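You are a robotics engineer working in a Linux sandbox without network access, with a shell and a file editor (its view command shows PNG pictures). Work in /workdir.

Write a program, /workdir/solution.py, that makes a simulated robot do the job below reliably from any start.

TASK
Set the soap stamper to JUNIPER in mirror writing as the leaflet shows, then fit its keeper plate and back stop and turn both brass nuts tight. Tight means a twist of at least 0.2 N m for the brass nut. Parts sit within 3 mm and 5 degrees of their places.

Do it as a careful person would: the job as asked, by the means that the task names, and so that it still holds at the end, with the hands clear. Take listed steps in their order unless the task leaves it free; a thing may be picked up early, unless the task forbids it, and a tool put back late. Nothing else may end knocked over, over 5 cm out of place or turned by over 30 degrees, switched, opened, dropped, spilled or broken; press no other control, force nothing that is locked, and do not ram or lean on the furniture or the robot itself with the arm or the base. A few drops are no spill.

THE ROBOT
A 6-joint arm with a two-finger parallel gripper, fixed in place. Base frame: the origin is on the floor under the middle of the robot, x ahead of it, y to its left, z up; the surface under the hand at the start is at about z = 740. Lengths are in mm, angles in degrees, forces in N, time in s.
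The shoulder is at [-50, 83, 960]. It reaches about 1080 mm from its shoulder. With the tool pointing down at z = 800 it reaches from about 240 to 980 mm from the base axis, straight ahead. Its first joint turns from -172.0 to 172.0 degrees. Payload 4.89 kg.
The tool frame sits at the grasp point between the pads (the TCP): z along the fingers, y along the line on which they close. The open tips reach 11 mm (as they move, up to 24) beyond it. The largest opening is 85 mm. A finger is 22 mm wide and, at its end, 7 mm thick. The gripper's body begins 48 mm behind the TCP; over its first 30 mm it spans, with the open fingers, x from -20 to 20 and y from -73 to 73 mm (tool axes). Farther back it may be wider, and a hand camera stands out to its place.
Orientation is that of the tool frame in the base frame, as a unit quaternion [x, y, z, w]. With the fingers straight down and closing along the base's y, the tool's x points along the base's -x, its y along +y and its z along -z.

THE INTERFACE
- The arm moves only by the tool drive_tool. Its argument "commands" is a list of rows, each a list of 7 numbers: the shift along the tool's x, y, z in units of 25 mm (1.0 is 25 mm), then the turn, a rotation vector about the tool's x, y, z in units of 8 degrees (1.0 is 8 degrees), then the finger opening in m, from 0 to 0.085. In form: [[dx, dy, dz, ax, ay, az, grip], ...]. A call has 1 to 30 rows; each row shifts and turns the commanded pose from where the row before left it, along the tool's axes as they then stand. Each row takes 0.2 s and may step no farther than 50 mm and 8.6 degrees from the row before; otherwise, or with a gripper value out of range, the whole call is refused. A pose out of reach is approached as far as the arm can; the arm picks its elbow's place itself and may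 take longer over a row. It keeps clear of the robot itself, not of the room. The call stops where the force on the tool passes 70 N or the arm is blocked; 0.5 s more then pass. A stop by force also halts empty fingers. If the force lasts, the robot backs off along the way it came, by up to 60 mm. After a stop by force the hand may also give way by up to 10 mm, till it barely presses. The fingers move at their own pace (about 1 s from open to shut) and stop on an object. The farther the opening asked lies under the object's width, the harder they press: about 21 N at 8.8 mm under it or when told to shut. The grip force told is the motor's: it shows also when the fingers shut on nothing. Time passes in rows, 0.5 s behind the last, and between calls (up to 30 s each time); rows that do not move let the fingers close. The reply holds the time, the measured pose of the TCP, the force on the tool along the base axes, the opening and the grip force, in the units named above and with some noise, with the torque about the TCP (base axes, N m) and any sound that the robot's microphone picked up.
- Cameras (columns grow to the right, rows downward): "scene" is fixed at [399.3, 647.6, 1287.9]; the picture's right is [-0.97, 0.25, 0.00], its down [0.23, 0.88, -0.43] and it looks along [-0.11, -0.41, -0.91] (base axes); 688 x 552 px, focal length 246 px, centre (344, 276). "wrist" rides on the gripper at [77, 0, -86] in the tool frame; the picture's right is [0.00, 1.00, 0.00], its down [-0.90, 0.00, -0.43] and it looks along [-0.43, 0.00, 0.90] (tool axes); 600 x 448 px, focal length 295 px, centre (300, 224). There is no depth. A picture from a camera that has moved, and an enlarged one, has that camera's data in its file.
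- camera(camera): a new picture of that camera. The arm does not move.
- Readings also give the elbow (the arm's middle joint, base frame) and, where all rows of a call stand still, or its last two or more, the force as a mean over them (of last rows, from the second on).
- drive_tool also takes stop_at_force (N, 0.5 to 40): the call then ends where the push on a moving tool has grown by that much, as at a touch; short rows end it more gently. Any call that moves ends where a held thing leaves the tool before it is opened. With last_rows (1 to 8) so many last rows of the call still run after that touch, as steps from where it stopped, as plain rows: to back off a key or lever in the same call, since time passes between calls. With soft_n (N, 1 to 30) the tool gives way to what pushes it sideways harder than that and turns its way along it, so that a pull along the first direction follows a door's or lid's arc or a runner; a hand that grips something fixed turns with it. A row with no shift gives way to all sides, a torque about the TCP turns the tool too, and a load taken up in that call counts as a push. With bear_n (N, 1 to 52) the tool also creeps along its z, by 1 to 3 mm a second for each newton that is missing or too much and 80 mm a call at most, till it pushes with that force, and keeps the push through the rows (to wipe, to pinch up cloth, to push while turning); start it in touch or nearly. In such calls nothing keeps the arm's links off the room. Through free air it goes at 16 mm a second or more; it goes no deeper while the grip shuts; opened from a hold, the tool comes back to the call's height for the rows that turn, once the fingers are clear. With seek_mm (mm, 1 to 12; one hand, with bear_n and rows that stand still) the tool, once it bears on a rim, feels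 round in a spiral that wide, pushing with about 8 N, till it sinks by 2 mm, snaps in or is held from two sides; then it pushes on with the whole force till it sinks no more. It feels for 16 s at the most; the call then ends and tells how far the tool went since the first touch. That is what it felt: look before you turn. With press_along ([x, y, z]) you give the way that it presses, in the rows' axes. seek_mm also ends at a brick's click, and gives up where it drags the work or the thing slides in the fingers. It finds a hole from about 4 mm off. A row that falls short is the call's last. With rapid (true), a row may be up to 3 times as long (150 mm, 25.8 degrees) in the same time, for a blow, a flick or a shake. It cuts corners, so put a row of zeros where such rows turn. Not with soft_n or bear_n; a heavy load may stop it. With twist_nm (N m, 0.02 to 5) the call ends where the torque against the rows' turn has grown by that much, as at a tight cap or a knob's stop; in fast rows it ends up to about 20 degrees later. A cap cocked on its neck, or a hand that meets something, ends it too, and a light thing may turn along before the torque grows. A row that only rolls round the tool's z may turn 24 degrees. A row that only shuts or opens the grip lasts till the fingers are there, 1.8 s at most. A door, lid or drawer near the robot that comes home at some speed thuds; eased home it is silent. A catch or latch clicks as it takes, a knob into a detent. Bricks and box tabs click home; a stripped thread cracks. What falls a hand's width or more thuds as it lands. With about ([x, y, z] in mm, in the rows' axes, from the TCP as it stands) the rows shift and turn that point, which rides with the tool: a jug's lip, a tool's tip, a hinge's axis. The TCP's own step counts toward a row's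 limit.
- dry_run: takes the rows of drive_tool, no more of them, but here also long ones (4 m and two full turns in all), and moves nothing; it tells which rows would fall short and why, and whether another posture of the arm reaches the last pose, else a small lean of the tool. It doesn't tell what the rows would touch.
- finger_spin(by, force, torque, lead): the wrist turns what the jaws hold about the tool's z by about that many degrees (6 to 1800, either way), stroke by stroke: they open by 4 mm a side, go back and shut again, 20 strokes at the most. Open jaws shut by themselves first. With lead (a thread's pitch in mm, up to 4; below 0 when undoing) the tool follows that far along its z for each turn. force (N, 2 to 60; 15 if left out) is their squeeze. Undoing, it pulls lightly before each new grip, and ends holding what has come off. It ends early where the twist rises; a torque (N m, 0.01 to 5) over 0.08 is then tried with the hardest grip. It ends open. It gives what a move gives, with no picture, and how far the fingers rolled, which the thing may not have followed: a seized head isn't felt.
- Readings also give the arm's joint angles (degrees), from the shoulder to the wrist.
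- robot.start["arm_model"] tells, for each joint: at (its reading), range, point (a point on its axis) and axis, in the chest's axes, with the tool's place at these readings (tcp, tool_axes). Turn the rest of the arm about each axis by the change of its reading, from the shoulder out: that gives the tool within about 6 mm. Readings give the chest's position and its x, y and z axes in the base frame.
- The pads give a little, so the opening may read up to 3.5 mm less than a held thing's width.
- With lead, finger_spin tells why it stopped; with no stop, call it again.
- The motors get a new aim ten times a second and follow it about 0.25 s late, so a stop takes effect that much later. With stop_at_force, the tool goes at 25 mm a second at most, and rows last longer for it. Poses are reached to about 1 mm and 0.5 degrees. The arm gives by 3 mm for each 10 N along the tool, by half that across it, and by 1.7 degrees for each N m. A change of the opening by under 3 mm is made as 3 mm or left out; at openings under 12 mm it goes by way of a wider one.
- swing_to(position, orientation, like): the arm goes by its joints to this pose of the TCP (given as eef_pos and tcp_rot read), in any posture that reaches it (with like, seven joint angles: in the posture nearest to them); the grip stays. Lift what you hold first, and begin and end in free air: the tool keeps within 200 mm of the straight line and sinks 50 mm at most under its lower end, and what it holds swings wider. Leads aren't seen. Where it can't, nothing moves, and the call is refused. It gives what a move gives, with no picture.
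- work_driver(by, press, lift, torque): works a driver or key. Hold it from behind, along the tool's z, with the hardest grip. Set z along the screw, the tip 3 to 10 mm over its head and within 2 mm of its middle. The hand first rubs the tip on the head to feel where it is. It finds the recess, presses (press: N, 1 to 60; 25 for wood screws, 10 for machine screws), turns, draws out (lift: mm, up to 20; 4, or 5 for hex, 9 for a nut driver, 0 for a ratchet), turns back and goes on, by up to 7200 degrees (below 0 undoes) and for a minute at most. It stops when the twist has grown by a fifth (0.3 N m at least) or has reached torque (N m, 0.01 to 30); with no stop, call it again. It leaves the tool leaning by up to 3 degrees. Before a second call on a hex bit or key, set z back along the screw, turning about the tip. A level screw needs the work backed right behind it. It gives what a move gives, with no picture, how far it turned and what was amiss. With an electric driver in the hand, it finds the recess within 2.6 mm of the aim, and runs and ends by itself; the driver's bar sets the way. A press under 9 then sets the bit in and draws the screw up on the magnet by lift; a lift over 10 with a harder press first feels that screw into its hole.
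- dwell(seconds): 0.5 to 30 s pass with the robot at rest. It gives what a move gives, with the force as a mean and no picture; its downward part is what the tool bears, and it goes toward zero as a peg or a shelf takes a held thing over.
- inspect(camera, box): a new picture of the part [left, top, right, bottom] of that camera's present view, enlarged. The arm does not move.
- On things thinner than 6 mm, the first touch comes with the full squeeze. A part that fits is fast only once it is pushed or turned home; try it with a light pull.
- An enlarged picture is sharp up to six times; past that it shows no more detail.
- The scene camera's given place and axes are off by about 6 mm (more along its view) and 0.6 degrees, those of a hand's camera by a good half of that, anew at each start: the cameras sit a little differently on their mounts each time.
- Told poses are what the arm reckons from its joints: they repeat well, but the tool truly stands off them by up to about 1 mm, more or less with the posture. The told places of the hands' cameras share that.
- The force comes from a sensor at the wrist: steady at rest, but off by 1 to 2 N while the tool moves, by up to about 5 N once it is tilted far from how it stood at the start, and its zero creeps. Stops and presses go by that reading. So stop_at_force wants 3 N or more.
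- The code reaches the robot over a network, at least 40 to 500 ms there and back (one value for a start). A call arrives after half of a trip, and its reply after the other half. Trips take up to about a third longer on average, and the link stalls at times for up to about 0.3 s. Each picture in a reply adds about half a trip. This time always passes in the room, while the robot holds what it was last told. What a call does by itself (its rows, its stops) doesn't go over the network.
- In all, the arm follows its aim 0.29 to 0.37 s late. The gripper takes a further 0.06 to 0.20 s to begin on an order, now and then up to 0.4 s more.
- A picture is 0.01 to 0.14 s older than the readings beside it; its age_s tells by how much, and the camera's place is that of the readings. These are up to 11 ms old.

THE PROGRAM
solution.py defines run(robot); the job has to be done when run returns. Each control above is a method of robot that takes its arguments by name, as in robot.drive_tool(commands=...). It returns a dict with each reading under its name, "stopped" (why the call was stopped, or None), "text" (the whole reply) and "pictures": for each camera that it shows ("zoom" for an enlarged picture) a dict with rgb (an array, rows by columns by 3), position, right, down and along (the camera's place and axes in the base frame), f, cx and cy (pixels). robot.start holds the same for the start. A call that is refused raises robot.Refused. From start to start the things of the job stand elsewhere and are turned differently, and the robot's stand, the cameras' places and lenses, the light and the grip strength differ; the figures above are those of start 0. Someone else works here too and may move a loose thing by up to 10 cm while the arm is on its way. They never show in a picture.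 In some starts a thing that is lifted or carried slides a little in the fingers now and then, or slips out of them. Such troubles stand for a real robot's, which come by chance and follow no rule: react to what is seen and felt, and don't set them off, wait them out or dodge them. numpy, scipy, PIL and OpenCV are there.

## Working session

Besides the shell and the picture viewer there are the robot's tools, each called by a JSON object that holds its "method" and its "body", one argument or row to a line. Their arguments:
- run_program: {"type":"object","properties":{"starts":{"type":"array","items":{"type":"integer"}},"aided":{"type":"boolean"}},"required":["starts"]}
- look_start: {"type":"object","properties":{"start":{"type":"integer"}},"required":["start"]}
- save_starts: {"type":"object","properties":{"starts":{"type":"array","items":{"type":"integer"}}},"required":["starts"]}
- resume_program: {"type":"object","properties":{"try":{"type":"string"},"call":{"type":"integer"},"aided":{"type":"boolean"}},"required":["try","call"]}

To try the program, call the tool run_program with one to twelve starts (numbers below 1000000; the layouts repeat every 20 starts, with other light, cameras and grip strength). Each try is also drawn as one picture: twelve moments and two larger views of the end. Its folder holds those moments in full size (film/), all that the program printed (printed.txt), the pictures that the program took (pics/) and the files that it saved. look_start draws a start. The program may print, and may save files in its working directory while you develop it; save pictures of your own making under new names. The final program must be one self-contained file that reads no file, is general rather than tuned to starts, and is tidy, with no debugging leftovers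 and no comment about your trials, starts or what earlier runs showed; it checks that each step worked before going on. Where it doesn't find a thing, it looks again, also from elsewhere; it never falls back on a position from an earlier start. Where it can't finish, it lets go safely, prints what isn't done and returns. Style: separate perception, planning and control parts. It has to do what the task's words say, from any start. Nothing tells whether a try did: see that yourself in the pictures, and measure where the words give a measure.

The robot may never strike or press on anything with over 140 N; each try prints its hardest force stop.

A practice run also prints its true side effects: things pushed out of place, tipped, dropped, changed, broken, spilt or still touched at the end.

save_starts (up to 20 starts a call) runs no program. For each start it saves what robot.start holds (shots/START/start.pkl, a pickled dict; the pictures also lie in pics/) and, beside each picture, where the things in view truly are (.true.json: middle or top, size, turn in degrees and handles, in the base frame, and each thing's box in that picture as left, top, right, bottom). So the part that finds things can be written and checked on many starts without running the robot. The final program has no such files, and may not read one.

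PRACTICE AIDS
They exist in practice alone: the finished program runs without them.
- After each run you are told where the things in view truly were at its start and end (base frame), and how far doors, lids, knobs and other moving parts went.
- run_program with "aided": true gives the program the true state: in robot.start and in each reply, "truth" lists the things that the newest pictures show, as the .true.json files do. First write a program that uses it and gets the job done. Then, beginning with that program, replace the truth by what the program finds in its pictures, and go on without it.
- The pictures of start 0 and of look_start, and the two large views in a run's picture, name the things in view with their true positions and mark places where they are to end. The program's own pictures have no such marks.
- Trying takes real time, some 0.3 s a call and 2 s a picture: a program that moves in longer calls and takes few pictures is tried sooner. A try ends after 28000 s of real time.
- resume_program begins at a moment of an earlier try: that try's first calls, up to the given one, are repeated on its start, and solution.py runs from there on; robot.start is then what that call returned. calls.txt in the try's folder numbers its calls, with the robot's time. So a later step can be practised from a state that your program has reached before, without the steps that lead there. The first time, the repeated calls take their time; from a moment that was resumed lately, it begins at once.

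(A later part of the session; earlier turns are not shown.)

```bash
cd /workdir && cat src/20_vision.py
```

```text
# =============================================================================
# Perception: pictures and model fitting
# =============================================================================

def camera_pose(picture):
    axes = np.column_stack([picture[key] for key in ("right", "down", "along")])
    u, _, vt = np.linalg.svd(axes)
    return pose(picture["position"], u @ vt)


def widened(mask, pixels):
    """A mask grown by so many pixels; below zero it shrinks."""
    disc = cv2.getStructuringElement(cv2.MORPH_ELLIPSE, (2 * round(abs(pixels)) + 1,) * 2)
    return (cv2.dilate if pixels >= 0 else cv2.erode)(mask.astype(np.uint8), disc) > 0


def gradients(image):
    """Strength, relative to the brightness around, and direction (radians) of a colour image's edges."""
    gx, gy = (cv2.Sobel(image, cv2.CV_32F, *order, scale=1 / 8) for order in ((1, 0), (0, 1)))
    xx, yy, xy = (gx * gx).sum(2), (gy * gy).sum(2), (gx * gy).sum(2)
    return np.sqrt(xx + yy) / (cv2.blur(image.mean(2), (7, 7)) + 25), 0.5 * np.arctan2(2 * xy, xx - yy)


class Mount:
    """Where the wrist camera sits on the tool: as told, and the error of that."""

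    def __init__(self, told):
        self.told = told
        self.error = np.eye(4)

    @property
    def true(self):
        return self.told @ self.error


class Camera:
    """A pinhole camera on the tool."""

    def __init__(self, tool, mount, f, centre, size):
        self.tool, self.mount, self.f, self.centre, self.size = tool, mount, f, np.array(centre, float), size

    @property
    def pose(self):
        return self.tool @ self.mount.true

    @property
    def eye(self):
        return self.pose[:3, 3]

    def project(self, points):
        local = apply(inverse(self.pose), points)
        return self.centre + self.f * local[..., :2] / np.maximum(local[..., 2:], 1.0)

    def scale_at(self, point):
        """Pixels per mm at a point."""
        return self.f / max(apply(inverse(self.pose), point)[2], 1.0)

    def on_plane(self, pixels, height):
        """Where the rays through pixels meet a level plane."""
        flat = (np.asarray(pixels, float) - self.centre) / self.f
        rays = np.concatenate([flat, np.ones_like(flat[..., :1])], -1) @ self.pose[:3, :3].T
        return self.eye + rays * (height - self.eye[2]) / np.minimum(rays[..., 2:], -1e-3)

    def inside(self, pixels, margin=0):
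        return ((pixels >= margin) & (pixels <= np.array(self.size) - 1 - margin)).all(-1)


class View(Camera):
    """A picture of the wrist camera."""

    def __init__(self, picture, mount, screens=()):
        self.rgb = np.asarray(picture["rgb"], np.uint8)
        super().__init__(camera_pose(picture) @ inverse(mount.told), mount, picture["f"],
                         (picture["cx"] - 0.5, picture["cy"] - 0.5), self.rgb.shape[1::-1])
        self.smooth = cv2.GaussianBlur(self.rgb.astype(np.float32), (0, 0), 0.8)
        self.screens = [(shape, self.tool @ T) for shape, T in screens]     # the hand's own parts

    def sample(self, pixels):
        flat = np.asarray(pixels, np.float32).reshape(len(pixels), -1, 2)
        values = cv2.remap(self.smooth, flat, None, cv2.INTER_LINEAR, borderMode=cv2.BORDER_REPLICATE)
        return values.reshape(*np.shape(pixels)[:-1], 3)

    def silhouette(self, items, grow=0):
        """The pixels that (shape, pose) pairs cover, widened by `grow` pixels."""
        mask = np.zeros(self.rgb.shape[:2], np.uint8)
        for shape, T in items:
            for _, _, corners in shape.solids:
                pixels = np.clip(self.project(apply(T, corners)), -20000, 20000)
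                cv2.fillConvexPoly(mask, cv2.convexHull(np.round(pixels).astype(np.int32)), 1)
        return widened(mask, grow)


def facing_edges(shape, eye):
    """Which edge points an eye sees (shape's frame), and which lie on an outline."""
    sight = eye - shape.points
    a, b = (sight * shape.normal_a).sum(-1) > 0, (sight * shape.normal_b).sum(-1) > 0
    return np.where(shape.outline_only, a != b, a | b) & ~shape.hides(eye, shape.points), a != b


def visible_edges(shape, T, view, screens=()):
    """Indices, places, pixels and picture normals of the edge points that a view shows."""
    index = np.flatnonzero(facing_edges(shape, apply(inverse(T), view.eye))[0])
    points = apply(T, shape.points[index])
    pixels = view.project(points)
    step = view.project(points + 0.1 * shape.tangents[index] @ T[:3, :3].T) - pixels
    keep = view.inside(pixels, 4) & (np.linalg.norm(step, axis=1) > 0.02 * view.scale_at(T[:3, 3]))
    for other, place in (*view.screens, *screens):
        back = inverse(place)
        keep &= ~other.hides(apply(back, view.eye), apply(back, points))
    return index[keep], points[keep], pixels[keep], unit(step[keep])[:, ::-1] * (1, -1)


def find_edges(view, pixels, normals, reach):
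    """Offset along each normal to the likeliest edge within `reach` pixels, and its strength (0 to 1)."""
    half = int(math.ceil(reach)) + 2
    across = np.arange(-half, half + 1.0)
    sideways = normals[:, None, None, ::-1] * (1, -1) * np.array([-1.5, 0, 1.5])[:, None]
    colours = view.sample(pixels[:, None, None] + normals[:, None, None] * across[:, None, None] + sideways).mean(2)
    slope = np.linalg.norm(colours[:, 2:] - colours[:, :-2], axis=2) / 2
    slope /= colours.mean((1, 2))[:, None] + 25
    left, middle, right = slope[:, :-2], slope[:, 1:-1], slope[:, 2:]
    strength = np.clip((middle - 0.012) / 0.06, 0, 1)
    merit = (strength + 0.5 * middle) * np.exp(-0.7 * (across[2:-2] / reach) ** 2)
    merit *= (middle >= left) & (middle > right)
    best = merit.argmax(1)
    rows = np.arange(len(pixels))
    left, middle, right = left[rows, best], middle[rows, best], right[rows, best]
    offset = across[2:-2][best] + np.clip(0.5 * (right - left) / (2 * middle - left - right + 1e-9), -0.5, 0.5)
    return offset, strength[rows, best] * (merit[rows, best] > 0)


class Fit:
    """A shape's pose, and how well the pictures bear it out.

    `score` is the share of the visible edges that are found where they should
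    be; `evidence` also grows with the number of them.
    """

    def __init__(self, shape, T, views, screens=(), slides=None):
        self.shape, self.pose = shape, T
        self.slides = np.zeros((len(views), 2)) if slides is None else slides
        hits = [np.zeros(0)]
        for view, slide in zip(views, self.slides):
            _, _, pixels, normals = visible_edges(shape, T, view, screens)
            if len(pixels) >= 6:
                tolerance = max(1.0, 0.4 * view.scale_at(T[:3, 3]))
                offset, strength = find_edges(view, pixels + slide, normals, 2 * tolerance)
                hits.append(np.sqrt(strength) * np.exp(-0.5 * (offset / tolerance) ** 2))
        hits = np.concatenate(hits)
        self.score = hits.sum() / max(len(hits), 20)
        self.evidence = (hits - 0.35).sum()

    @property
    def middle(self):
        return apply(self.pose, self.shape.middle)


FREE = (30, 30, 30, 30, 30, 30)
RESTING = (30, 30, 0.3, 0.2, 0.2, 30)


def fit(shape, T, views, reach=(3.0, 1.5, 0.7), spread=FREE, frame=np.eye(3), screens=(), slide=0.5, mount=None):
    """Align a shape's edges with those in the views, starting from pose T.

    `reach` lists the search distances of successive passes. `spread` says how
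    far the pose may stray from T along and about the axes of `frame`. Each view
    may slide by about `slide`, which absorbs the arm's own error. With `mount`,
    the camera's mounting error is solved for as well.
    """
    start, middle = T, shape.middle
    size = 12 + 2 * len(views)
    slides = np.zeros((len(views), 2))
    scales = [view.scale_at(apply(T, middle)) for view in views]
    stiffness = np.r_[np.array(spread[:3], float), np.radians(spread[3:]),
                      np.array([4, 4, 4, 0.01, 0.01, 0.01]) * (1 if mount else 1e-6),
                      np.repeat(scales, 2) * (slide if len(views) > 1 else 1e-6)] ** -2.0
    for distance in np.repeat(reach, 2):
        centre = apply(T, middle)
        rows, errors, weights, widths = [], [], [], []
        for k, view in enumerate(views):
            _, points, pixels, normals = visible_edges(shape, T, view, screens)
            if len(points) < 6:
                continue
            window = max(2.0, distance * scales[k])
            offset, strength = find_edges(view, pixels + slides[k], normals, window)
            local = apply(inverse(view.pose), points)
            pull = np.c_[normals, -(normals * local[:, :2]).sum(1) / local[:, 2]] * view.f / local[:, 2:]
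            world = pull @ view.pose[:3, :3].T
            J = np.zeros((len(points), size))
            J[:, :3], J[:, 3:6] = world @ frame, np.cross(points - centre, world) @ frame
            J[:, 6:9], J[:, 9:12] = -pull, -np.cross(local, pull)
            J[:, 12 + 2 * k:14 + 2 * k] = normals
            rows.append(J)
            errors.append(offset)
            weights.append(strength * min(1.0, 150 / len(points)))
            widths.append(np.full(len(points), 0.35 * window))
        if not rows:
            break
        J, errors, weights, widths = (np.concatenate(part) for part in (rows, errors, weights, widths))
        error = mount.error if mount else np.eye(4)
        strayed = np.r_[(centre - apply(start, middle)) @ frame, rotvec_of(T[:3, :3] @ start[:3, :3].T) @ frame,
                        error[:3, 3], rotvec_of(error), slides.ravel()]
        step = np.zeros(size)
        for loosen in (2.0, 1.4, 1.0, 1.0):
            w = weights / (1 + ((errors - J @ step) / (loosen * widths)) ** 2) ** 2 / (2 * widths) ** 2
            step = np.linalg.solve(J.T @ (w[:, None] * J) + np.diag(stiffness), J.T @ (w * errors) - stiffness * strayed)
        R = rotation(frame @ step[3:6])
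        T = pose(centre + frame @ step[:3] - R @ centre, R) @ T
        slides += step[12:].reshape(-1, 2)
        if mount:
            mount.error = mount.error @ pose(step[6:9], rotation(step[9:12]))
    return Fit(shape, T, views, screens, slides)


def match_turns(shape, turns, middles, view, radius, screens=()):
    """Slide the shape's edges over a view, for each of many orientations.

    Returns for each orientation the best merit and the pixel of the shape's middle there.
    """
    near = middles.mean(0)
    cell = max(shape.radius / 20, 1.2 / view.scale_at(near))
    step = cell * view.scale_at(near)
    play = int(math.ceil(radius / cell))
    half = play + int(1.6 * shape.radius / cell) + 4
    origin = view.project(near) - half * step
    warp = np.c_[np.eye(2) * step, origin]

    def coarse(image, **border):
        return cv2.warpAffine(image, warp, (2 * half + 1,) * 2, flags=cv2.INTER_LINEAR | cv2.WARP_INVERSE_MAP, **border)

    slope, direction = gradients(coarse(cv2.GaussianBlur(view.smooth, (0, 0), 0.35 * step), borderMode=cv2.BORDER_REPLICATE))
    square = np.ones((3, 3), np.uint8)
    strength = np.sqrt(np.clip((slope - 0.02) / 0.12, 0, 1)) * slope / (cv2.dilate(slope, square) + 1e-6)
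    clear = coarse((~view.silhouette([*view.screens, *screens], 2)).astype(np.float32)) > 0.5
    maps = []
    for k in range(8):
        response = (strength * np.cos(direction - k * math.pi / 8) ** 6).astype(np.float32)
        maps.append(np.where(clear, 0.5 * (response + cv2.dilate(response, square)) - 0.3, 0))
    windows = np.lib.stride_tricks.sliding_window_view(np.array(maps), (2 * play + 1,) * 2, axis=(1, 2))

    merits, pixels = [], []
    for first in range(0, len(turns), 100):
        R, middle = turns[first:first + 100], middles[first:first + 100, None]
        seen, outline = facing_edges(shape, (view.eye - middle) @ R + shape.middle)
        points = (shape.points - shape.middle) @ R.transpose(0, 2, 1) + middle
        places = view.project(points)
        along = view.project(points + shape.tangents @ R.transpose(0, 2, 1)) - places
        bins = np.round(np.arctan2(along[..., 0], -along[..., 1]) * 8 / math.pi).astype(int) % 8
        cells = np.clip(np.round((places - origin) / step).astype(int) - play, 0, windows.shape[1] - 1)
        weights = np.linalg.norm(along, axis=-1) * np.where(outline, 1.0, 0.7) / view.scale_at(near)
        for i, keep in enumerate(seen):
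            total = np.tensordot(weights[i, keep], windows[bins[i, keep], cells[i, keep, 1], cells[i, keep, 0]], 1)
            row, column = np.unravel_index(total.argmax(), total.shape)
            merits.append(total[row, column])
            pixels.append(view.project(middle[i, 0]) + (np.array([column, row]) - play) * step)
    return np.array(merits), np.array(pixels)


def triangulate(views, pixels):
    """The points nearest to the rays through each view's pixels, and by how much the rays miss them."""
    rays = [unit(view.on_plane(px, view.eye[2] - 100) - view.eye) for view, px in zip(views, pixels)]
    across = [np.eye(3) - ray[:, :, None] * ray[:, None] for ray in rays]
    points = np.linalg.solve(sum(across), sum(A @ view.eye for A, view in zip(across, views))[..., None])[..., 0]
    return points, sum(np.linalg.norm(A @ (points - view.eye)[..., None], axis=(1, 2)) for A, view in zip(across, views))


def search(shape, turns, near, floor, views, radius, screens=(), keep=5):
    """The likeliest poses of a shape near a point, given candidate orientations.

    With one view the shape is taken to rest at height `floor`; two give its height.
    """
    drops = -((shape.corners - shape.middle) @ turns[:, 2].T).min(0)
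    middles = np.c_[np.tile(near[:2], (len(turns), 1)), floor + drops]
    merits, pixels = zip(*(match_turns(shape, turns, middles, view, radius, screens) for view in views))
    if len(views) == 1:
        merits = merits[0]
        middles = np.array([views[0].on_plane(px, z) for px, z in zip(pixels[0], middles[:, 2])])
    else:
        middles, miss = triangulate(views, pixels)
        merits = sum(merits) / (1 + (miss / (0.2 * shape.radius)) ** 2)
    found = []
    for i in np.argsort(-merits)[:20 * keep]:
        T = pose(middles[i] - turns[i] @ shape.middle, turns[i])
        if all(difference(shape, T, other) > 0.25 * shape.radius for other in found):
            found.append(T)
    return found[:keep]


def difference(shape, A, B):
    """How far a shape's corners lie apart in two poses, allowing for its symmetry."""
    if shape is NUT:
        axis = np.array([(0, 0, -8.0), (0, 0, 26.0)])
        return np.linalg.norm(apply(A, axis) - apply(B, axis), axis=1).max()
    twins = (0,) if shape is BED or shape is FITTINGS_BOARD else (0, 180)
    return min(np.linalg.norm(apply(A, shape.corners) - apply(B @ turn(Z, a), shape.corners), axis=1).max() for a in twins)
```

```bash
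cd /workdir && cat src/30_scene.py
```

```text
# =============================================================================
# Perception: finding and recognising things
# =============================================================================

def spun(bases, step, span=360):
    """Each base orientation at every heading."""
    return np.array([(turn(Z, a) @ base)[:3, :3] for base in bases for a in np.arange(0, span, step)])


def all_turns(count, spins):
    """Orientations whose z axes cover the sphere evenly, each with several spins about that axis."""
    k = np.arange(count) + 0.5
    height, around = 1 - 2 * k / count, k * math.pi * (3 - math.sqrt(5))
    axes = np.c_[np.sqrt(1 - height ** 2)[:, None] * np.c_[np.cos(around), np.sin(around)], height]
    return np.array([(swing(Z, axis) @ turn(Z, a))[:3, :3] for axis in axes for a in np.arange(spins) * 180 / spins])


# The ways in which each kind of thing rests on a level surface.
RESTS = {
    BLOCK: [np.eye(4), turn(Y, 90), turn(X, 90), turn(X, 106)],
    NUT: [np.eye(4), turn(X, 90), turn(X, 180)],
    STOP: [np.eye(4), turn(X, 90), turn(Y, 90), turn(X, 180)],
    PLATE: [np.eye(4)],
}
RESTING_TURNS = {
    BLOCK: np.vstack([spun(RESTS[BLOCK][:1], 9, 180), spun(RESTS[BLOCK][1:], 9)]),
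    NUT: np.vstack([spun(RESTS[NUT][::2], 360), spun(RESTS[NUT][1:2], 10)]),
    STOP: np.vstack([spun(RESTS[STOP][::3], 6, 180), spun(RESTS[STOP][1:3], 6)]),
    PLATE: spun(RESTS[PLATE], 4, 180),
}
ANY_TURNS = {BLOCK: all_turns(150, 12), NUT: all_turns(250, 1), STOP: all_turns(220, 15), PLATE: all_turns(220, 18)}
CONFIRMED = 0.6         # the least score of a fit that is believed


def chroma(image):
    """Redness and blueness of each pixel, which shade changes little."""
    logs = np.log(np.asarray(image, np.float32) + 8)
    return logs[..., 0] - logs[..., 1], logs[..., 2] - logs[..., 1]


class TableMap:
    """The table from above, pieced together from overview pictures, with colours relative to the mat's."""

    CELL = 4.0
    ORIGIN = np.array([150.0, -600.0])
    SIZE = (240, 400)

    def __init__(self, views, height):
        self.points = self.ORIGIN + self.CELL * np.stack(np.indices(self.SIZE), -1)
        self.red, self.blue, self.light, nearness = np.zeros((4, *self.SIZE), np.float32)
        places = np.dstack([self.points, np.full(self.SIZE, height)])
        for view in views:
            pixels = view.project(places)
            column, row = np.clip(np.round(pixels), 0, np.array(view.size) - 1).astype(int).transpose(2, 0, 1)
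            seen = view.inside(pixels, 2) & ~view.silhouette(view.screens, 18)[row, column]
            colours = view.sample(pixels)
            red, blue = chroma(colours)
            mat = seen & (blue - red > np.percentile((blue - red)[seen], 70))
            near = seen / np.linalg.norm(places - view.eye, axis=-1)
            better = near > nearness
            nearness[better] = near[better]
            self.red[better] = (red - np.median(red[mat]))[better]
            self.blue[better] = (blue - np.median(blue[mat]))[better]
            self.light[better] = (colours.mean(-1) / np.median(colours[mat]))[better]
        self.seen = nearness > 0
        self.green = self.seen & (self.red + self.blue < -0.13) & (self.red < 0.16)
        self.wood = self.seen & (self.red > 0.23) & (self.blue < -0.2)
        self.mat = self.seen & (self.blue - self.red > -0.2) & ~self.green
        labels, _ = ndimage.label(ndimage.binary_opening(self.mat, iterations=2))
        largest = np.argwhere(labels == 1 + np.bincount(labels.ravel(), minlength=2)[1:].argmax())
        self.outline = cv2.convexHull((self.ORIGIN + self.CELL * largest).astype(np.float32))
        hull = np.zeros(self.SIZE, np.uint8)
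        cv2.fillConvexPoly(hull, cv2.convexHull(largest[:, ::-1].astype(np.int32)), 1)
        self.inland = ndimage.distance_transform_edt(hull) * self.CELL      # distance from the mat's border

    def at(self, field, places):
        cells = np.round((np.asarray(places)[..., :2] - self.ORIGIN) / self.CELL).astype(int)
        return field[np.clip(cells[..., 0], 0, self.SIZE[0] - 1), np.clip(cells[..., 1], 0, self.SIZE[1] - 1)]

    def peaks(self, mask, size, count):
        """The places on the mat round which a mask is densest."""
        density = ndimage.gaussian_filter((mask & (self.inland > 10)).astype(float), size / self.CELL)
        for _ in range(count):
            cell = np.unravel_index(density.argmax(), self.SIZE)
            if density[cell] < 0.02:
                return
            density[np.linalg.norm(self.points - self.points[cell], axis=-1) < 2.2 * size] = 0
            yield self.points[cell]

    def leaflet_feet(self):
        """Likely middles and headings of the leaflet's lower edge: paper behind a line, mat before it."""
        paper = self.seen & ~self.mat & ~self.wood & (self.light > 0.6)
        offsets = self.CELL * (np.stack(np.indices((115, 115)), -1) - 57)
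        found = []
        for angle in range(-45, 46, 3):
            behind, along = np.moveaxis(offsets @ turn(Z, angle)[:2, :2], -1, 0)
            band = (np.abs(along) < LEAFLET_WIDTH / 2) & (np.abs(behind) < 20)
            merit = np.minimum(*(cv2.filter2D(mask.astype(np.float32), -1, (band & side).astype(np.float32))
                                 for mask, side in ((paper, behind > 0), (self.mat, behind < 0))))
            cell = np.unravel_index(merit.argmax(), self.SIZE)
            found.append((merit[cell], self.points[cell], angle))
        return [(place, angle) for _, place, angle in sorted(found, key=lambda item: -item[0])[:4]]


class World:
    """What is known to stand on the table."""

    def __init__(self, table):
        self.table = self.told_table = table
        self.things = []
        self.map = None

    def all(self, kind):
        return [thing for thing in self.things if thing.kind is kind]

    def one(self, kind):
        return next(iter(self.all(kind)), None)

    def add(self, thing):
        self.things.append(thing)
        return thing

    def forget(self, thing):
        if thing in self.things:
            self.things.remove(thing)

    def items(self, but=(), near=None, within=200):
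        """(shape, pose) pairs of the things, optionally only of those near a point."""
        return [(thing.kind, thing.pose) for thing in self.things if thing not in but and
                (near is None or np.linalg.norm(thing.middle - near) < within + thing.kind.radius)]

    def floor(self, place, but=()):
        """The height of the surface on which a small thing would rest at a place."""
        heights = self.table + np.arange(0, 36, 0.5)
        column = np.c_[np.tile(place[:2], (len(heights), 1)), heights]
        filled = np.zeros(len(heights), bool)
        for thing in self.things:
            if thing.kind in (BED, TYPE_BOARD, FITTINGS_BOARD, PLATE) and thing not in but:
                filled |= thing.kind.distance(apply(inverse(thing.pose), column)) < 0.3
        return heights[filled].max() if filled.any() else self.table


def best_views(views, point, radius, count):
    """The views that show most of a point's surroundings, clear of the hand; of those the nearest."""
    ring = np.c_[circle(point[0], point[1], radius, 12), np.full(12, point[2])]

    def merit(view):
        shown = view.inside(view.project(ring), 4)
        for shape, T in view.screens:
            shown &= ~shape.hides(apply(inverse(T), view.eye), apply(inverse(T), ring))
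        return shown.mean() - np.linalg.norm(view.eye - point) / 500
    return sorted(views, key=merit, reverse=True)[:count]


def find_level(shape, places, floor, views):
    """The best fit of a large, level thing near any of some places."""
    fits = []
    for place in places:
        near = np.r_[place[:2], floor + shape.middle[2]]
        shown = best_views(views, near, shape.radius, 2)
        for view in shown:
            starts = search(shape, spun([np.eye(4)], 4), near, floor, [view], 60, keep=3)
            fits += [fit(shape, T, shown, (7, 4, 2, 1), RESTING, slide=2.5) for T in starts]
    return max(fits, key=lambda found: found.evidence, default=None)


def find_leaflet(table_map, height, views):
    fits = []
    for place, angle in table_map.leaflet_feet():
        T = shift(*place, height + 1) @ turn(Z, angle - 90) @ turn(X, LEAFLET_SLOPE)
        shown = sorted(views, key=lambda view: abs(view.eye[1] - place[1]))[:2]
        fits += [fit(LEAFLET, T @ shift(x=slip), shown, (14, 8, 4), (30, 30, 1, 1, 1, 10), slide=3) for slip in (-20, 0, 20)]
    return max(fits, key=lambda found: found.evidence)


def find_fixtures(world, views):
    """Enter the leaflet, the bed, the keeper plate and the two boards in the world, as far as they show."""
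    table_map = world.map = TableMap(views, world.table + 5)
    leaflet = find_leaflet(table_map, world.table, views)
    beyond = np.zeros(table_map.SIZE, bool)
    if leaflet.score > 0.25:
        world.add(Thing(LEAFLET, leaflet.pose))
        local = (table_map.points - leaflet.pose[:2, 3]) @ unit(leaflet.pose[:2, :2].T).T
        beyond = (local[..., 1] > 0) & (np.abs(local[..., 0]) < LEAFLET_WIDTH / 2 + local[..., 1])
    other = table_map.seen & ~table_map.mat & ~table_map.wood
    places = [*table_map.peaks(table_map.green & ~beyond, 45, 2), *table_map.peaks(other & ~beyond, 45, 2)]
    bed = find_level(BED, places, world.table, views)
    if bed and bed.score > 0.5:
        world.add(Thing(BED, bed.pose))
    reds = list(table_map.peaks((table_map.red > 0.45) & (table_map.blue > -0.7) & ~beyond, 30, 2))
    plates = [find_level(PLATE, reds, world.table + height, views) for height in (RACK_TOP, 0)]
    plate = max(filter(None, plates), key=lambda found: found.evidence, default=None)
    if plate and plate.score > 0.4:
        world.add(Thing(PLATE, plate.pose))
    boards = []
    grid = np.array(list(itertools.product(range(-110, 111, 10), range(-60, 61, 10), [0])))
    for place in table_map.peaks(table_map.wood & ~beyond, 60, 4):
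        board = find_level(TYPE_BOARD, [place], world.table, views)
        if (board.score > 0.4 and table_map.at(table_map.mat, apply(board.pose, grid)).mean() < 0.3 and
                all(np.linalg.norm(board.middle - known.middle) > 130 for known in boards + world.all(BED))):
            boards.append(board)

    def rack_merit(T):
        """How likely a board is to be the one with the racks, lying this way round."""
        shown, rails = best_views(views, T[:3, 3], 120, 1), apply(T, (0, -40, RACK_TOP))
        plain, racked = (Fit(shape, T, shown, world.items()).evidence for shape in (TYPE_BOARD, FITTINGS_BOARD))
        return racked - plain + sum(100 for thing in world.all(PLATE) if np.linalg.norm(thing.middle - rails) < 30)
    ways = [(board, board.pose @ turn(Z, a)) for board in boards for a in (0, 180)]
    chosen, T = max(ways, key=lambda way: rack_merit(way[1]), default=(None, None))
    for board in boards:
        world.add(Thing(FITTINGS_BOARD, T) if board is chosen else Thing(TYPE_BOARD, board.pose))


def unexplained_spots(world, view):
    """Pixels of a view round which there are edges that no known thing accounts for, the clearest first."""
    rows, columns = np.indices(view.rgb.shape[:2])
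    ground = view.on_plane(np.dstack([columns, rows]), world.table + 10)
    scale = view.scale_at(ground[len(ground) // 3, ground.shape[1] // 2])
    known = np.zeros(rows.shape, np.uint8)
    small = []
    for thing in world.things:
        if thing.kind in (BLOCK, NUT, STOP, LEAFLET):
            small.append((thing.kind, thing.pose))
        else:
            for pixel in visible_edges(thing.kind, thing.pose, view)[2]:
                cv2.circle(known, tuple(np.round(pixel).astype(int).tolist()), int(2.5 + 2.5 * scale), 1, -1)
    known = (known > 0) | view.silhouette(small, 2 + 4 * scale) | view.silhouette(view.screens, 8)
    edges = (gradients(view.smooth)[0] > 0.06) & ~known & (world.map.at(world.map.inland, ground) > 8)
    density = cv2.GaussianBlur(edges.astype(np.float32), (0, 0), 8 * scale) * scale
    summits = (density == cv2.dilate(density, np.ones((int(12 * scale) | 1,) * 2, np.uint8))) & (density > 0.07)
    spots = np.argwhere(summits)
    return [spot[::-1].astype(float) for spot in spots[np.argsort(-density[summits])]]


def colour_suits(shape, T, view):
    """Whether the colours inside a shape's outline could be those of such a thing."""
    inside = view.silhouette([(shape, T)], -1) & ~view.silhouette(view.screens, 2)
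    around = view.silhouette([(shape, T)], 8 * view.scale_at(T[:3, 3])) & ~inside
    if inside.sum() < 20:
        return True
    red, blue = chroma(view.smooth[inside])
    light = view.smooth[inside].mean(1)
    background = np.median(view.smooth[around].mean(1))
    tinted = np.median(red - blue)
    if shape is BLOCK:
        return abs(tinted) < 0.42 and np.percentile(light, 30) < 1.15 * background
    if shape is NUT:
        return np.percentile(-blue, 85) > 0.6 or np.median(light) > 225
    if shape is STOP:
        return np.percentile(np.hypot(red, blue), 60) < 0.33 and np.percentile(light, 70) > 0.85 * background
    return np.median(red) > 0.25


def stands_free(shape, T, view, others):
    """Whether a shape at a pose is neither inside nor mostly behind other (shape, pose) pairs."""
    points = apply(T, shape.points[~shape.outline_only])        # without thin pegs, which may be in their holes
    if any(np.mean(other.distance(apply(inverse(place), points)) < -2) > 0.04 for other, place in others):
        return False
    return len(visible_edges(shape, T, view, others)[0]) > 0.4 * len(visible_edges(shape, T, view)[0])


def rested(world, found, views, screens=(), but=()):
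    """The fit made exact on the assumption that the thing rests level, if it is near that and fits as well."""
    kind, T = (BLOCK if found.shape in LETTERED.values() else found.shape), found.pose
    up = T[2, :3]
    ups = [(rest @ turn(Z, a))[2, :3] for rest in RESTS[kind] for a in (0, 180)]
    if kind is NUT:
        ups = [Z, -Z, unit(up * (1, 1, 0))]
    nearest = max(ups, key=lambda other: other @ up)
    level = swing(T[:3, :3] @ nearest, Z, found.middle) @ T
    floor = world.floor(found.middle, but)
    if kind is STOP and nearest[2] > 0.9 and abs(kind.lowest(level) + PEG_LENGTH - world.table - RACK_TOP) < 1.2:
        floor = world.table + RACK_TOP - PEG_LENGTH
    if angle_between(nearest, up) > 7 or abs(floor - kind.lowest(level)) > 3:
        return found
    exact = fit(found.shape, lifted(level, floor - kind.lowest(level)), views, (1.5, 0.7), RESTING, screens=screens)
    return exact if exact.score > found.score - 0.04 else found


def locate(world, kind, near, views, radius=14, but=(), anyhow=False):
    """The best fit of a small thing near a point. With `anyhow` it need not rest level; that takes two views."""
    screens = [item for item in world.items(but, near, 60) if item[0] is not LEAFLET]
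    standing = [(shape, T) for shape, T in screens if shape in (BLOCK, NUT, STOP)]
    turns = np.vstack([RESTING_TURNS[kind], ANY_TURNS[kind]]) if anyhow else RESTING_TURNS[kind]
    size = kind.radius / 20
    fits = []
    for T in search(kind, turns, near, world.floor(near, but), views, radius, standing, keep=8 if anyhow else 5):
        middle = apply(T, kind.middle)
        if len(views) > 1:
            found = fit(kind, T, views, (2.5 * size, 1.5 * size, 0.7), screens=screens)
            fits.append(rested(world, found, views, screens, but))
            continue
        floors = {world.floor(middle + 5 * way, but) for way in (X, -X, Y, -Y)}
        if kind is STOP and T[2, 2] > 0.9:      # its pegs may hang in the holder
            floors |= {floor - PEG_LENGTH for floor in floors if floor > world.table + BOARD_TOP + PEG_LENGTH}
        for floor in floors:
            moved = views[0].on_plane(views[0].project(middle), middle[2] + floor - kind.lowest(T))
            fits.append(fit(kind, pose(moved - middle) @ T, views, (2.5 * size, 1.5 * size, 0.7), RESTING, screens=screens))
    for found in fits:
        if kind is BLOCK and found.score > 0.5 and any(read_letter(found.pose, view) for view in views):
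            found.evidence *= 1.5
    fits.sort(key=lambda found: -found.evidence)
    return next((found for found in fits if any(stands_free(kind, found.pose, view, screens) for view in views) and
                 colour_suits(kind, found.pose, views[0])), None)


GLYPHS = {letter: glyph(letter, 4)[2:-2, 2:-2].astype(np.float32) for letter in STROKES}


def read_letter(T, view):
    """The letter on a block's face and the block's pose with that letter upright; None where it isn't clear."""
    if angle_between(T[:3, 2], view.eye - T[:3, 3]) > 65:
        return None
    y, x = (np.indices((84, 68)) + 0.5) / 4
    face = view.sample(view.project(apply(T, np.dstack([x - 8.5, y - 10.5, np.full(x.shape, BLOCK_TOP)]))))
    face = np.ascontiguousarray(face.min(2))
    core = face[12:-12, 12:-12]
    face = np.clip(face, np.percentile(core, 35), np.percentile(core, 90))
    matches = [(cv2.matchTemplate(face[::way, ::way].copy(), shape, cv2.TM_CCOEFF_NORMED).max(), letter, way)
               for letter, shape in GLYPHS.items() for way in ((1,) if letter in SAME_UPSIDE_DOWN else (1, -1))]
    (best, letter, way), (second, _, _) = sorted(matches, reverse=True)[:2]
    if best < 0.6 or best - second < 0.04:
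        return None
    return letter, T @ turn(Z, 0 if way > 0 else 180)


def recognise(world, near, views, kinds, anyhow=False):
    """The thing of one of some kinds that the views show near a point, with its letter if that shows; or None."""
    fits = [locate(world, kind, near, views, min(0.75 * kind.radius, 45), anyhow=anyhow) for kind in kinds]
    fits = [found for found in fits if found and found.score > 0.5]
    if not fits:
        return None
    best = max(fits, key=lambda found: found.evidence * found.score ** 2)
    thing = Thing(best.shape, best.pose)
    thing.score = best.score
    if thing.kind is PLATE and thing.tilt > 90:
        thing.pose = thing.pose @ turn(X, 180, PLATE.middle)
    if thing.kind is BLOCK:
        reading = next(filter(None, (read_letter(best.pose, view) for view in views)), None)
        if reading and (thing.tilt < 45 or all(other.letter != reading[0] for other in world.things)):
            thing.letter, thing.pose = reading
    return thing


def red_patch(world, view):
    """Where the largest red patch of a view lies, the leaflet aside; None if there is none."""
    red, blue = chroma(view.smooth)
    hidden = view.silhouette([*view.screens, *((thing.kind, thing.pose) for thing in world.all(LEAFLET))], 6)
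    labels, _ = ndimage.label(widened((red > 0.7) & (blue > -0.7) & ~hidden, 2))
    sizes = np.bincount(labels.ravel(), minlength=2)[1:]
    if sizes.max() < 500:
        return None
    return view.on_plane(np.argwhere(labels == 1 + sizes.argmax()).mean(0)[::-1], world.table + 15)
```

```bash
cd /workdir && cat src/40_planning.py src/50_control.py
```

```text
# =============================================================================
# Planning
# =============================================================================

DOWN = pose(axes=np.diag([-1.0, 1.0, -1.0]))        # fingers down, the camera on the robot's side
HOVER = 55.0            # so far back from a grasp, the camera looks straight at the thing
TIP_CLEARANCE = 1.8     # of the fingertips over the surface that a thing rests on


class Kinematics:
    """The arm's six joints, from the model that the robot gives."""

    def __init__(self, start):
        model = start["arm_model"]
        chest = pose(start["chest position"], np.transpose(start["chest axes"]))
        self.moving = [low < high for low, high in model["range"]]
        self.rest, limits, points, axes = (np.array(model[key], float)[self.moving] for key in ("at", "range", "point", "axis"))
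        self.points, self.axes = apply(chest, points), unit(axes @ chest[:3, :3].T)
        self.tool = chest @ pose(model["tcp"], np.transpose(model["tool_axes"]))
        self.low, self.high = limits[:, 0] + 3, limits[:, 1] - 3
        self.low[2], self.low[4], self.high[4] = 15, 20, 160        # away from a straight elbow or wrist

    def chain(self, joints):
        """The tool's pose, and each joint's point and axis."""
        T, points, axes = np.eye(4), [], []
        for point, axis, change in zip(self.points, self.axes, joints - self.rest):
            points.append(apply(T, point))
            axes.append(T[:3, :3] @ axis)
            T = T @ turn(axis, change, point)
        return T @ self.tool, np.array(points), np.array(axes)

    def solve(self, goal, seed=None, slack=0.0):
        """Joint angles for a tool pose in the arm's usual posture, or None where there are none."""
        if seed is None:
            joints = self.rest.copy()
            joints[0] += heading(goal[:3, 3] - self.points[0]) - heading(self.tool[:3, 3] - self.points[0])
            R = self.chain(joints)[0][:3, :3].T @ goal[:3, :3]
            joints[5] += math.degrees(math.atan2(R[1, 0] - R[0, 1], R[0, 0] + R[1, 1]))
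        else:
            joints = seed.copy()
        for _ in range(25):
            T, points, axes = self.chain(joints)
            error = np.r_[goal[:3, 3] - T[:3, 3], 200 * rotvec_of(goal[:3, :3] @ T[:3, :3].T)]
            if np.linalg.norm(error) < 0.5:
                if seed is None:
                    joints[5] = (joints[5] + 180) % 360 - 180
                return joints if ((joints > self.low - slack) & (joints < self.high + slack)).all() else None
            J = np.c_[np.cross(axes, T[:3, 3] - points), 200 * axes].T
            step = np.degrees(np.linalg.solve(J.T @ J + 25 * np.eye(6), J.T @ error))
            joints += step / max(1.0, np.abs(step).max() / 20)
        return None

    def spheres(self, joints):
        """Centres and radii of spheres that cover the forearm and the wrist."""
        T, points, _ = self.chain(joints)
        bends = [*points[2:5], apply(T, (0, 0, -242))]
        links = np.vstack([np.linspace(a, b, count) for a, b, count in zip(bends, bends[1:], (6, 3, 3))])
        body = apply(T, [(0, 0, z) for z in (-115, -145, -185)])
        return np.vstack([links, body]), np.r_[np.full(len(links), 72.0), 46.0, 48.0, 52.0]


@functools.lru_cache(maxsize=None)
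def hand_points(opening):
    """Points all over the gripper, and the room that each wants: none at the fingertips."""
    points, room = [], []
    for k, box in enumerate(hand_boxes(opening)):
        spacing, margin = (3.8, 0.0) if k < 4 else (12.0, 6.0)
        ranges = np.reshape(box, (3, 2))
        grid = np.array(list(itertools.product(*(np.linspace(a, b, math.ceil((b - a) / spacing) + 1) for a, b in ranges))))
        points.append(grid[np.isclose(grid[:, :, None], ranges).any((1, 2))])
        room.append(np.full(len(points[-1]), margin))
    return np.vstack(points), np.concatenate(room)


class Grasp:
    """A way to hold a thing: the tool's pose in the thing's frame, and the width between the pads."""

    def __init__(self, tool, width):
        self.tool, self.width = tool, width
        self.opening = width + 16       # before the fingers shut


def grasp_at(tip, approach, closing, width):
    axes = np.column_stack([np.cross(closing, approach), closing, approach])
    return Grasp(pose(np.asarray(tip, float) - fingertip(width) * approach, axes), width)


def twins(thing):
    """The poses in which a thing would look and work just as in its own."""
    T = thing.pose
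    if thing.kind is NUT:
        if 25 < thing.tilt < 155:
            return [T @ turn(Z, heading(np.cross(T[2, :3], Z)))]
        return [T @ turn(Z, a) for a in range(0, 180, 15)]
    if thing.kind is BLOCK and thing.letter not in tuple(SAME_UPSIDE_DOWN):
        return [T]
    return [T, T @ turn(Z, 180)]


def fitting_grasps(kind):
    """The grasps with which a kind of part can be put in its place, the best first."""
    if kind is BLOCK:       # by the neck, with the pads clear of the block before it
        ways = [((-4.8, 0, SHOULDER_TOP + 2), -Z, NECK_DEPTH)]
    elif kind is PLATE:     # by its long edges, with the tips just above its underside
        ways = [((0, 0, 1.0), -Z, PLATE_WIDTH)]
    elif kind is NUT:       # by the head, with the tips above the letters once it is down
        ways = [((0, 0, COLLAR_TOP + 1), -Z, NUT_WIDTH)]
    else:                   # by its faces, above the keeper plate; slanting where it stands on end
        ways = [((0, 0, 34 + 11 * abs(math.sin(math.radians(a)))), turn(Y, a)[:3, :3] @ -Z, STOP_THICKNESS)
                for a in (0, 15, -15, 28, -28, 38, -38)]
    return [grasp_at(tip, approach, side * Y, width) for tip, approach, width in ways for side in (1, -1)]


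# The pairs of opposite faces by which a thing can be moved: the axis through
# them, their distance and the part of the plane midway that the pads should cover.
FACES = {
    BLOCK: [(Y, BLOCK_DEPTH, (-7, 7, 0, 0, 0, SHOULDER_TOP)), (X, BLOCK_WIDTH, (0, 0, -9, 9, 0, NECK_TOP)),
            (Z, BLOCK_TOP, (-5, 5, -7, 7, 13.5, 13.5))],
    NUT: [(X, NUT_WIDTH, (0, 0, -4, 4, COLLAR_TOP, NUT_TOP))],
    STOP: [(Y, STOP_THICKNESS, (-12, 12, 0, 0, 20, 40)), (Z, STOP_TOP - PEG_LENGTH, (-12, 12, -7, 7, 30, 30))],
    PLATE: [(Y, PLATE_WIDTH, (-11, 11, 0, 0, 0, PLATE_THICKNESS))],
}
# The directions of a thing that may be set upwards, with the number of turns that it then still needs.
STANCES = {
    BLOCK: [(Z, 0), (X, 1), (-X, 1), (Y, 1), (-Y, 1), (-Z, 2)],
    NUT: [(Z, 0), (Y, 1), (-Y, 1), (-Z, 2)],
    STOP: [(X, 1), (-X, 1), (Y, 2), (-Y, 2), (Z, 2.5)],
    PLATE: [(Z, 0)],
}


def seated_grasp(kind, face, approach, closing, ups):
    """The grasp that covers most of a face and keeps the tips off the ground with any of `ups` upwards."""
    _, width, box = face
    samples = np.array(list(itertools.product(*(np.linspace(a, b, 9 if b > a else 1) for a, b in np.reshape(box, (3, 2))))))
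    across = np.cross(closing, approach)
    best, most = None, 0.25
    for offset in sorted(np.arange(-8, 8.5), key=abs):
        start = samples.mean(0) + offset * across
        depth = min(9.0, *((start @ up - 11 * abs(across @ up) - (kind.corners @ up).min() - TIP_CLEARANCE) / -(approach @ up)
                           for up in ups))
        tip = start + depth * approach
        covered = np.mean((np.abs((samples - tip) @ across) <= 11) & ((samples - tip) @ approach <= 0))
        if covered > most + 0.02:
            best, most = grasp_at(tip, approach, closing, width), covered
    return best


def lean_cost(approach, closing, up):
    """How awkward a leaning hand is; with the camera on its low side it cannot lean as far."""
    lean = angle_between(-approach, up)
    limit = 68 if np.cross(closing, approach) @ up > 0 else 42
    return (lean / limit) ** 2 if lean <= limit else math.inf


class Planner:
    """Chooses grasps, viewpoints and paths that keep the arm clear of what is known."""

    def __init__(self, world, kinematics, mount):
        self.world, self.kinematics, self.mount = world, kinematics, mount

    def room(self, points, margins, but=()):
        """The least distance of points from the table and the things on it, less the points' margins."""
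        least = (points[:, 2] - margins).min() - self.world.table
        for thing in self.world.things:
            near = np.linalg.norm(points - thing.middle, axis=1) - margins < thing.kind.radius + 25
            if thing not in but and near.any():
                least = min(least, (thing.kind.distance(apply(inverse(thing.pose), points[near])) - margins[near]).min())
        return least

    def clearance(self, tool, opening, joints=None, but=(), load=None):
        """The room round the hand, with what it holds (shape, pose in the hand) and, given the joints, the arm."""
        points, margins = hand_points(round(opening))
        parts = [(apply(tool, points), margins)]
        if load:
            parts.append((apply(tool @ load[1], load[0].points), np.zeros(len(load[0].points))))
        if joints is not None:
            parts.append(self.kinematics.spheres(joints))
        return self.room(*(np.concatenate(column) for column in zip(*parts)), but)

    def allows(self, tool, opening, room=0.5, but=()):
        """Whether the arm reaches a pose and has room there."""
        if self.clearance(tool, opening, but=but) < room:
            return False
        joints = self.kinematics.solve(tool)
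        return joints is not None and self.room(*self.kinematics.spheres(joints), but) >= room

    def can_grasp(self, T, grasp, thing):
        """Whether the hand can come down on a thing at pose T and shut; the grasp's opening is set to suit."""
        tool = T @ grasp.tool
        if not (self.allows(tool, grasp.width, 0.3, [thing]) and self.allows(tool @ shift(z=-HOVER), grasp.width + 16, 5, [thing])):
            return False
        for play, room in ((16, 1.0), (11, 0.7), (7, 0.3)):
            grasp.opening = grasp.width + play
            if all(self.clearance(tool @ shift(z=-back), grasp.opening, but=[thing]) >= room for back in (0, 8, 18, 32)):
                return True
        return False

    def fitting(self, thing, seat):
        """A pose among a thing's twins and a grasp with which it can be taken and put on its seat."""
        options = []
        for T in twins(thing):
            for rank, grasp in enumerate(fitting_grasps(thing.kind)):
                lean = lean_cost(*(T @ grasp.tool)[:3, [2, 1]].T, Z)
                if lean < math.inf and abs((T @ grasp.tool)[2, 1]) < 0.5:
                    backward = (T @ grasp.tool)[0, 0] + (seat @ grasp.tool)[0, 0] * (thing.kind is not NUT)
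                    options.append((rank // 2 * 0.2 + lean + 0.05 * backward, T, grasp))
        for _, T, grasp in sorted(options, key=lambda option: option[0]):
            tool = seat @ grasp.tool
            if thing.kind is not NUT and not all(self.allows(lifted(tool, up), grasp.width, -1, [thing]) for up in (0, HOVER)):
                continue
            if self.can_grasp(T, grasp, thing):
                return T, grasp
        return None

    def free_sites(self, near, moved):
        """Open places on the mat for a thing that is moved, the most open and nearest first."""
        table_map = self.world.map
        places = table_map.points[::6, ::6][table_map.inland[::6, ::6] > 45]
        points = np.c_[places, np.full(len(places), self.world.table + 5)]
        free = np.full(len(points), 130.0)
        for thing in self.world.things:
            if thing is not moved:
                free = np.minimum(free, thing.kind.distance(apply(inverse(thing.pose), points)))
        reach = np.linalg.norm(places - self.kinematics.points[0, :2], axis=1)
        cost = np.linalg.norm(places - near[:2], axis=1) - 3 * free + 2 * np.maximum(np.abs(reach - 560) - 150, 0)
        sites = []
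        for i in np.argsort(cost):
            if free[i] > moved.kind.radius + 22 and all(np.linalg.norm(places[i] - site) > 70 for site in sites):
                sites.append(places[i])
        return sites[:10]

    def placing(self, thing, grasp, up, near):
        """A pose on the open mat in which a thing can be set down with its direction `up` upwards."""
        level = swing(up, Z) if up[2] > -0.99 else turn(X, 180)
        level = lifted(level, self.world.table - thing.kind.lowest(level))
        tool, middle = level @ grasp.tool, apply(level, thing.kind.middle)
        spare = apply(tool, hand_points(round(grasp.width))[0])[:, 2].min() - self.world.table - 0.1
        for site in self.free_sites(near, thing):
            outward = heading(site - self.kinematics.points[0, :2])
            for aside in (0, 30, -30, 60, -60, 90, -90, 120, -120, 150, -150, 180):
                spin = turn(Z, outward + 180 + aside - heading(tool[:3, 0] * np.sign(tool[2, 0] + 0.1)), middle)
                T = shift(*(site - middle[:2])) @ spin @ level
                there = T @ grasp.tool
                if (self.allows(there, grasp.width, min(0.3, spare), [thing]) and
                        all(self.allows(step, grasp.width + 16, 1, [thing]) for step in (there @ shift(z=-HOVER), lifted(there, 40)))):
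                    return T
        return None

    def turning(self, thing):
        """A twin pose, a grasp and a pose on the mat that bring a thing nearer to standing upright in the open."""
        options = []
        for T in twins(thing)[:1 if thing.kind is not NUT else None]:
            up = T[2, :3]
            for rank, face in enumerate(FACES[thing.kind]):
                axis = face[0]
                if abs(axis @ up) > 0.6:
                    continue
                for angle, side in itertools.product(range(-66, 67, 6), (1, -1)):
                    approach = turn(axis, angle)[:3, :3] @ -unit(up - (up @ axis) * axis)
                    for new_up, turns in STANCES[thing.kind]:
                        cost = 1.2 * lean_cost(approach, side * axis, up) + lean_cost(approach, side * axis, new_up)
                        if abs(new_up @ axis) < 0.1 and cost < math.inf:
                            options.append((3 * turns + cost + 0.1 * rank, T, face, approach, side * axis, new_up))
        for _, T, face, approach, closing, new_up in sorted(options, key=lambda option: option[0]):
            grasp = seated_grasp(thing.kind, face, approach, closing, [T[2, :3], new_up])
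            if grasp and self.can_grasp(T, grasp, thing):
                goal = self.placing(thing, grasp, new_up, thing.middle)
                if goal is not None:
                    return T, grasp, goal
        return None

    def burdens(self, thing):
        """The small things that lean on a thing or lie over it."""
        return [other for other in self.world.things
                if other is not thing and other.kind in (BLOCK, NUT, STOP) and not other.fitted and other.tilt > 3 and
                any(thing.kind.distance(apply(inverse(lifted(thing.pose, up)), apply(other.pose, other.kind.points))).min() < 1
                    for up in range(2, 40, 4))]

    def viewpoint(self, point, distance, azimuths, leans=(0,)):
        """A tool pose whose camera looks at a point, from the first of the azimuths that will do."""
        for azimuth, lean in itertools.product(azimuths, leans):
            tool = turn(Z, azimuth - 180) @ turn(Y, -lean) @ DOWN
            tool[:3, 3] = point - apply(tool @ self.mount.true, (0, 0, distance))
            if self.allows(tool, 85, 15):
                return tool
        return None

    def traverse(self, start, goal, joints, opening, load, but):
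        """Poses along a straight line on which the wrist turns the way that its joints allow; None if blocked."""
        first, last = self.kinematics.solve(start, joints, slack=3), self.kinematics.solve(goal)
        if first is None or last is None:
            return None
        count = math.ceil(max(gap_between(start, goal)[0] / 30, np.abs(last - first)[3:].max() / 7.5, 1))
        path, axis = [], self.kinematics.points[0]
        for share in np.arange(1, count + 1) / count:
            joints = first + share * (last - first)
            T, position = self.kinematics.chain(joints)[0], start[:3, 3] + share * (goal[:3, 3] - start[:3, 3])
            T = turn(Z, heading(position - axis) - heading(T[:3, 3] - axis)) @ T
            T = goal if share == 1 else pose(position, T[:3, :3])
            joints = self.kinematics.solve(T, joints, slack=2.5)
            if joints is None or self.clearance(T, opening, joints, but, load) < (12 if share < 1 else 2):
                return None
            path.append(T)
        return path

    def route(self, start, joints, goal, opening, load=None, but=()):
        """Legs that lead up, across and down to a pose, as low as there is room for; None if there is no way."""
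        joints = np.array(joints)[self.kinematics.moving]
        inward = (start[:3, 3] + goal[:3, 3]) / 2
        inward[0] = min(inward[0], 480)
        for detour, rise in itertools.product((False, True), (0, 15, 30, 50, 80, 130, 200)):
            height = min(start[2, 3], goal[2, 3]) + rise
            a, b = (lifted(T, max(0, height - T[2, 3])) for T in (start, goal))
            if self.clearance(a, opening, but=but, load=load) < 6:
                continue
            stops = [a, pose((*inward[:2], max(a[2, 3], b[2, 3])), DOWN[:3, :3]), b] if detour else [a, b]
            legs = [self.traverse(p, q, self.kinematics.solve(p) if k else joints, opening, load, but)
                    for k, (p, q) in enumerate(zip(stops, stops[1:]))]
            if all(legs):
                return [[a]] * int(a[2, 3] > start[2, 3]) + legs + [[goal]] * int(b[2, 3] > goal[2, 3])
        return None


# =============================================================================
# Control
# =============================================================================

class Mishap(Exception):
    """A step went wrong, in a way that another try may put right."""


class Slipped(Mishap):
    """The thing in the hand has fallen out of it."""


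class Arm:
    """Moves the tool and the fingers, and keeps the latest readings."""

    def __init__(self, robot):
        self.robot = robot
        self.opening = 85.0         # as last ordered
        self.load = None            # the thing in the hand
        self.hold = None            # its pose in the tool frame
        self.width = 0.0            # the opening with which it is held
        self.note(robot.start)

    def note(self, reply):
        self.stands_at(pose(reply["eef_pos"], Rotation.from_quat(reply["tcp_rot"]).as_matrix()))
        self.joints, self.gap = reply["joint angles"], reply["finger_gap"]
        self.force, self.torque = np.array(reply["force"]), np.array(reply["wrist_torque"])
        self.stopped, self.text = reply["stopped"], reply["text"]
        if self.load and ("left the tool" in (self.stopped or "") or self.gap < self.width - 6):
            raise Slipped(f"the {self.load.name} slipped from the fingers")

    def stands_at(self, T):
        self.pose = T
        if self.load:
            self.load.pose = T @ self.hold

    def rows(self, path, step, turn_step=8.0):
        rows, here = [], self.pose
        for goal in path:
            distance, angle = gap_between(here, goal)
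            count = max(1, math.ceil(max(distance / step, angle / turn_step)))
            R, spin = here[:3, :3], rotvec_of(here[:3, :3].T @ goal[:3, :3]) / count
            for _ in range(count):
                rows.append([*(R.T @ (goal[:3, 3] - here[:3, 3]) / count / 25), *(np.degrees(spin) / 8), self.opening / 1000])
                R = R @ rotation(spin)
            here = goal
        return np.array(rows).tolist()

    def drive(self, rows, **options):
        """Run rows in as many calls as they take; returns why the arm stopped early, if it did."""
        for first in range(0, len(rows), 30):
            self.note(self.robot.drive_tool(commands=rows[first:first + 30], **options))
            if self.stopped:
                break
        return self.stopped

    def still(self, count):
        return [[0.0] * 6 + [self.opening / 1000]] * count

    def move(self, path, step=35.0):
        """Follow poses through free air."""
        if self.drive(self.rows(path, step)):
            raise Mishap(f"a move was stopped: {self.stopped}")
        if gap_between(self.pose, path[-1])[0] > 15:
            raise Mishap("a move fell short")

    def feel(self, goal, force, step=2.0):
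        """Go slowly towards a pose until something pushes back; returns the distance that is left."""
        self.drive(self.rows([goal], step), stop_at_force=force)
        return gap_between(self.pose, goal)[0]

    def seek(self, force, radius):
        """Press down and feel round until what the hand holds sinks in."""
        down = (-Z @ self.pose[:3, :3]).tolist()
        self.drive(self.still(10), bear_n=force, seek_mm=radius, press_along=down)

    def spin(self, degrees, **options):
        """Turn a nut between the fingers, which end open."""
        self.load = None
        self.note(self.robot.finger_spin(by=degrees, lead=math.copysign(THREAD_PITCH, degrees), **options))
        self.opening = self.gap

    def fingers(self, opening):
        self.opening = float(np.clip(opening, 0, 85))
        self.drive(self.still(1))


class Eyes:
    """Takes the wrist camera's pictures."""

    def __init__(self, robot, arm):
        self.robot, self.arm = robot, arm
        self.first = robot.start["pictures"]["wrist"]
        self.mount = Mount(inverse(arm.pose) @ camera_pose(self.first))

    def view(self, reply, name):
        view = View(reply["pictures"][name], self.mount, [(hand_shape(self.arm.gap), np.eye(4))])
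        self.arm.stands_at(view.tool)
        return view

    def wide(self):
        return self.view(self.robot.camera(camera="wrist"), "wrist")

    def close(self, point, radius):
        """An enlarged picture of what lies within `radius` of a point."""
        size = np.array(np.shape(self.first["rgb"])[1::-1])
        camera = Camera(self.arm.pose, self.mount, self.first["f"], (self.first["cx"], self.first["cy"]), size)
        half = size / 2 * np.clip(2 * radius * camera.scale_at(point) / size[1], 1 / 6, 1)
        centre = np.clip(camera.project(point), half, size - half)
        box = np.round(np.r_[centre - half, centre + half]).astype(int).tolist()
        return self.view(self.robot.inspect(camera="wrist", box=box), "zoom")
```

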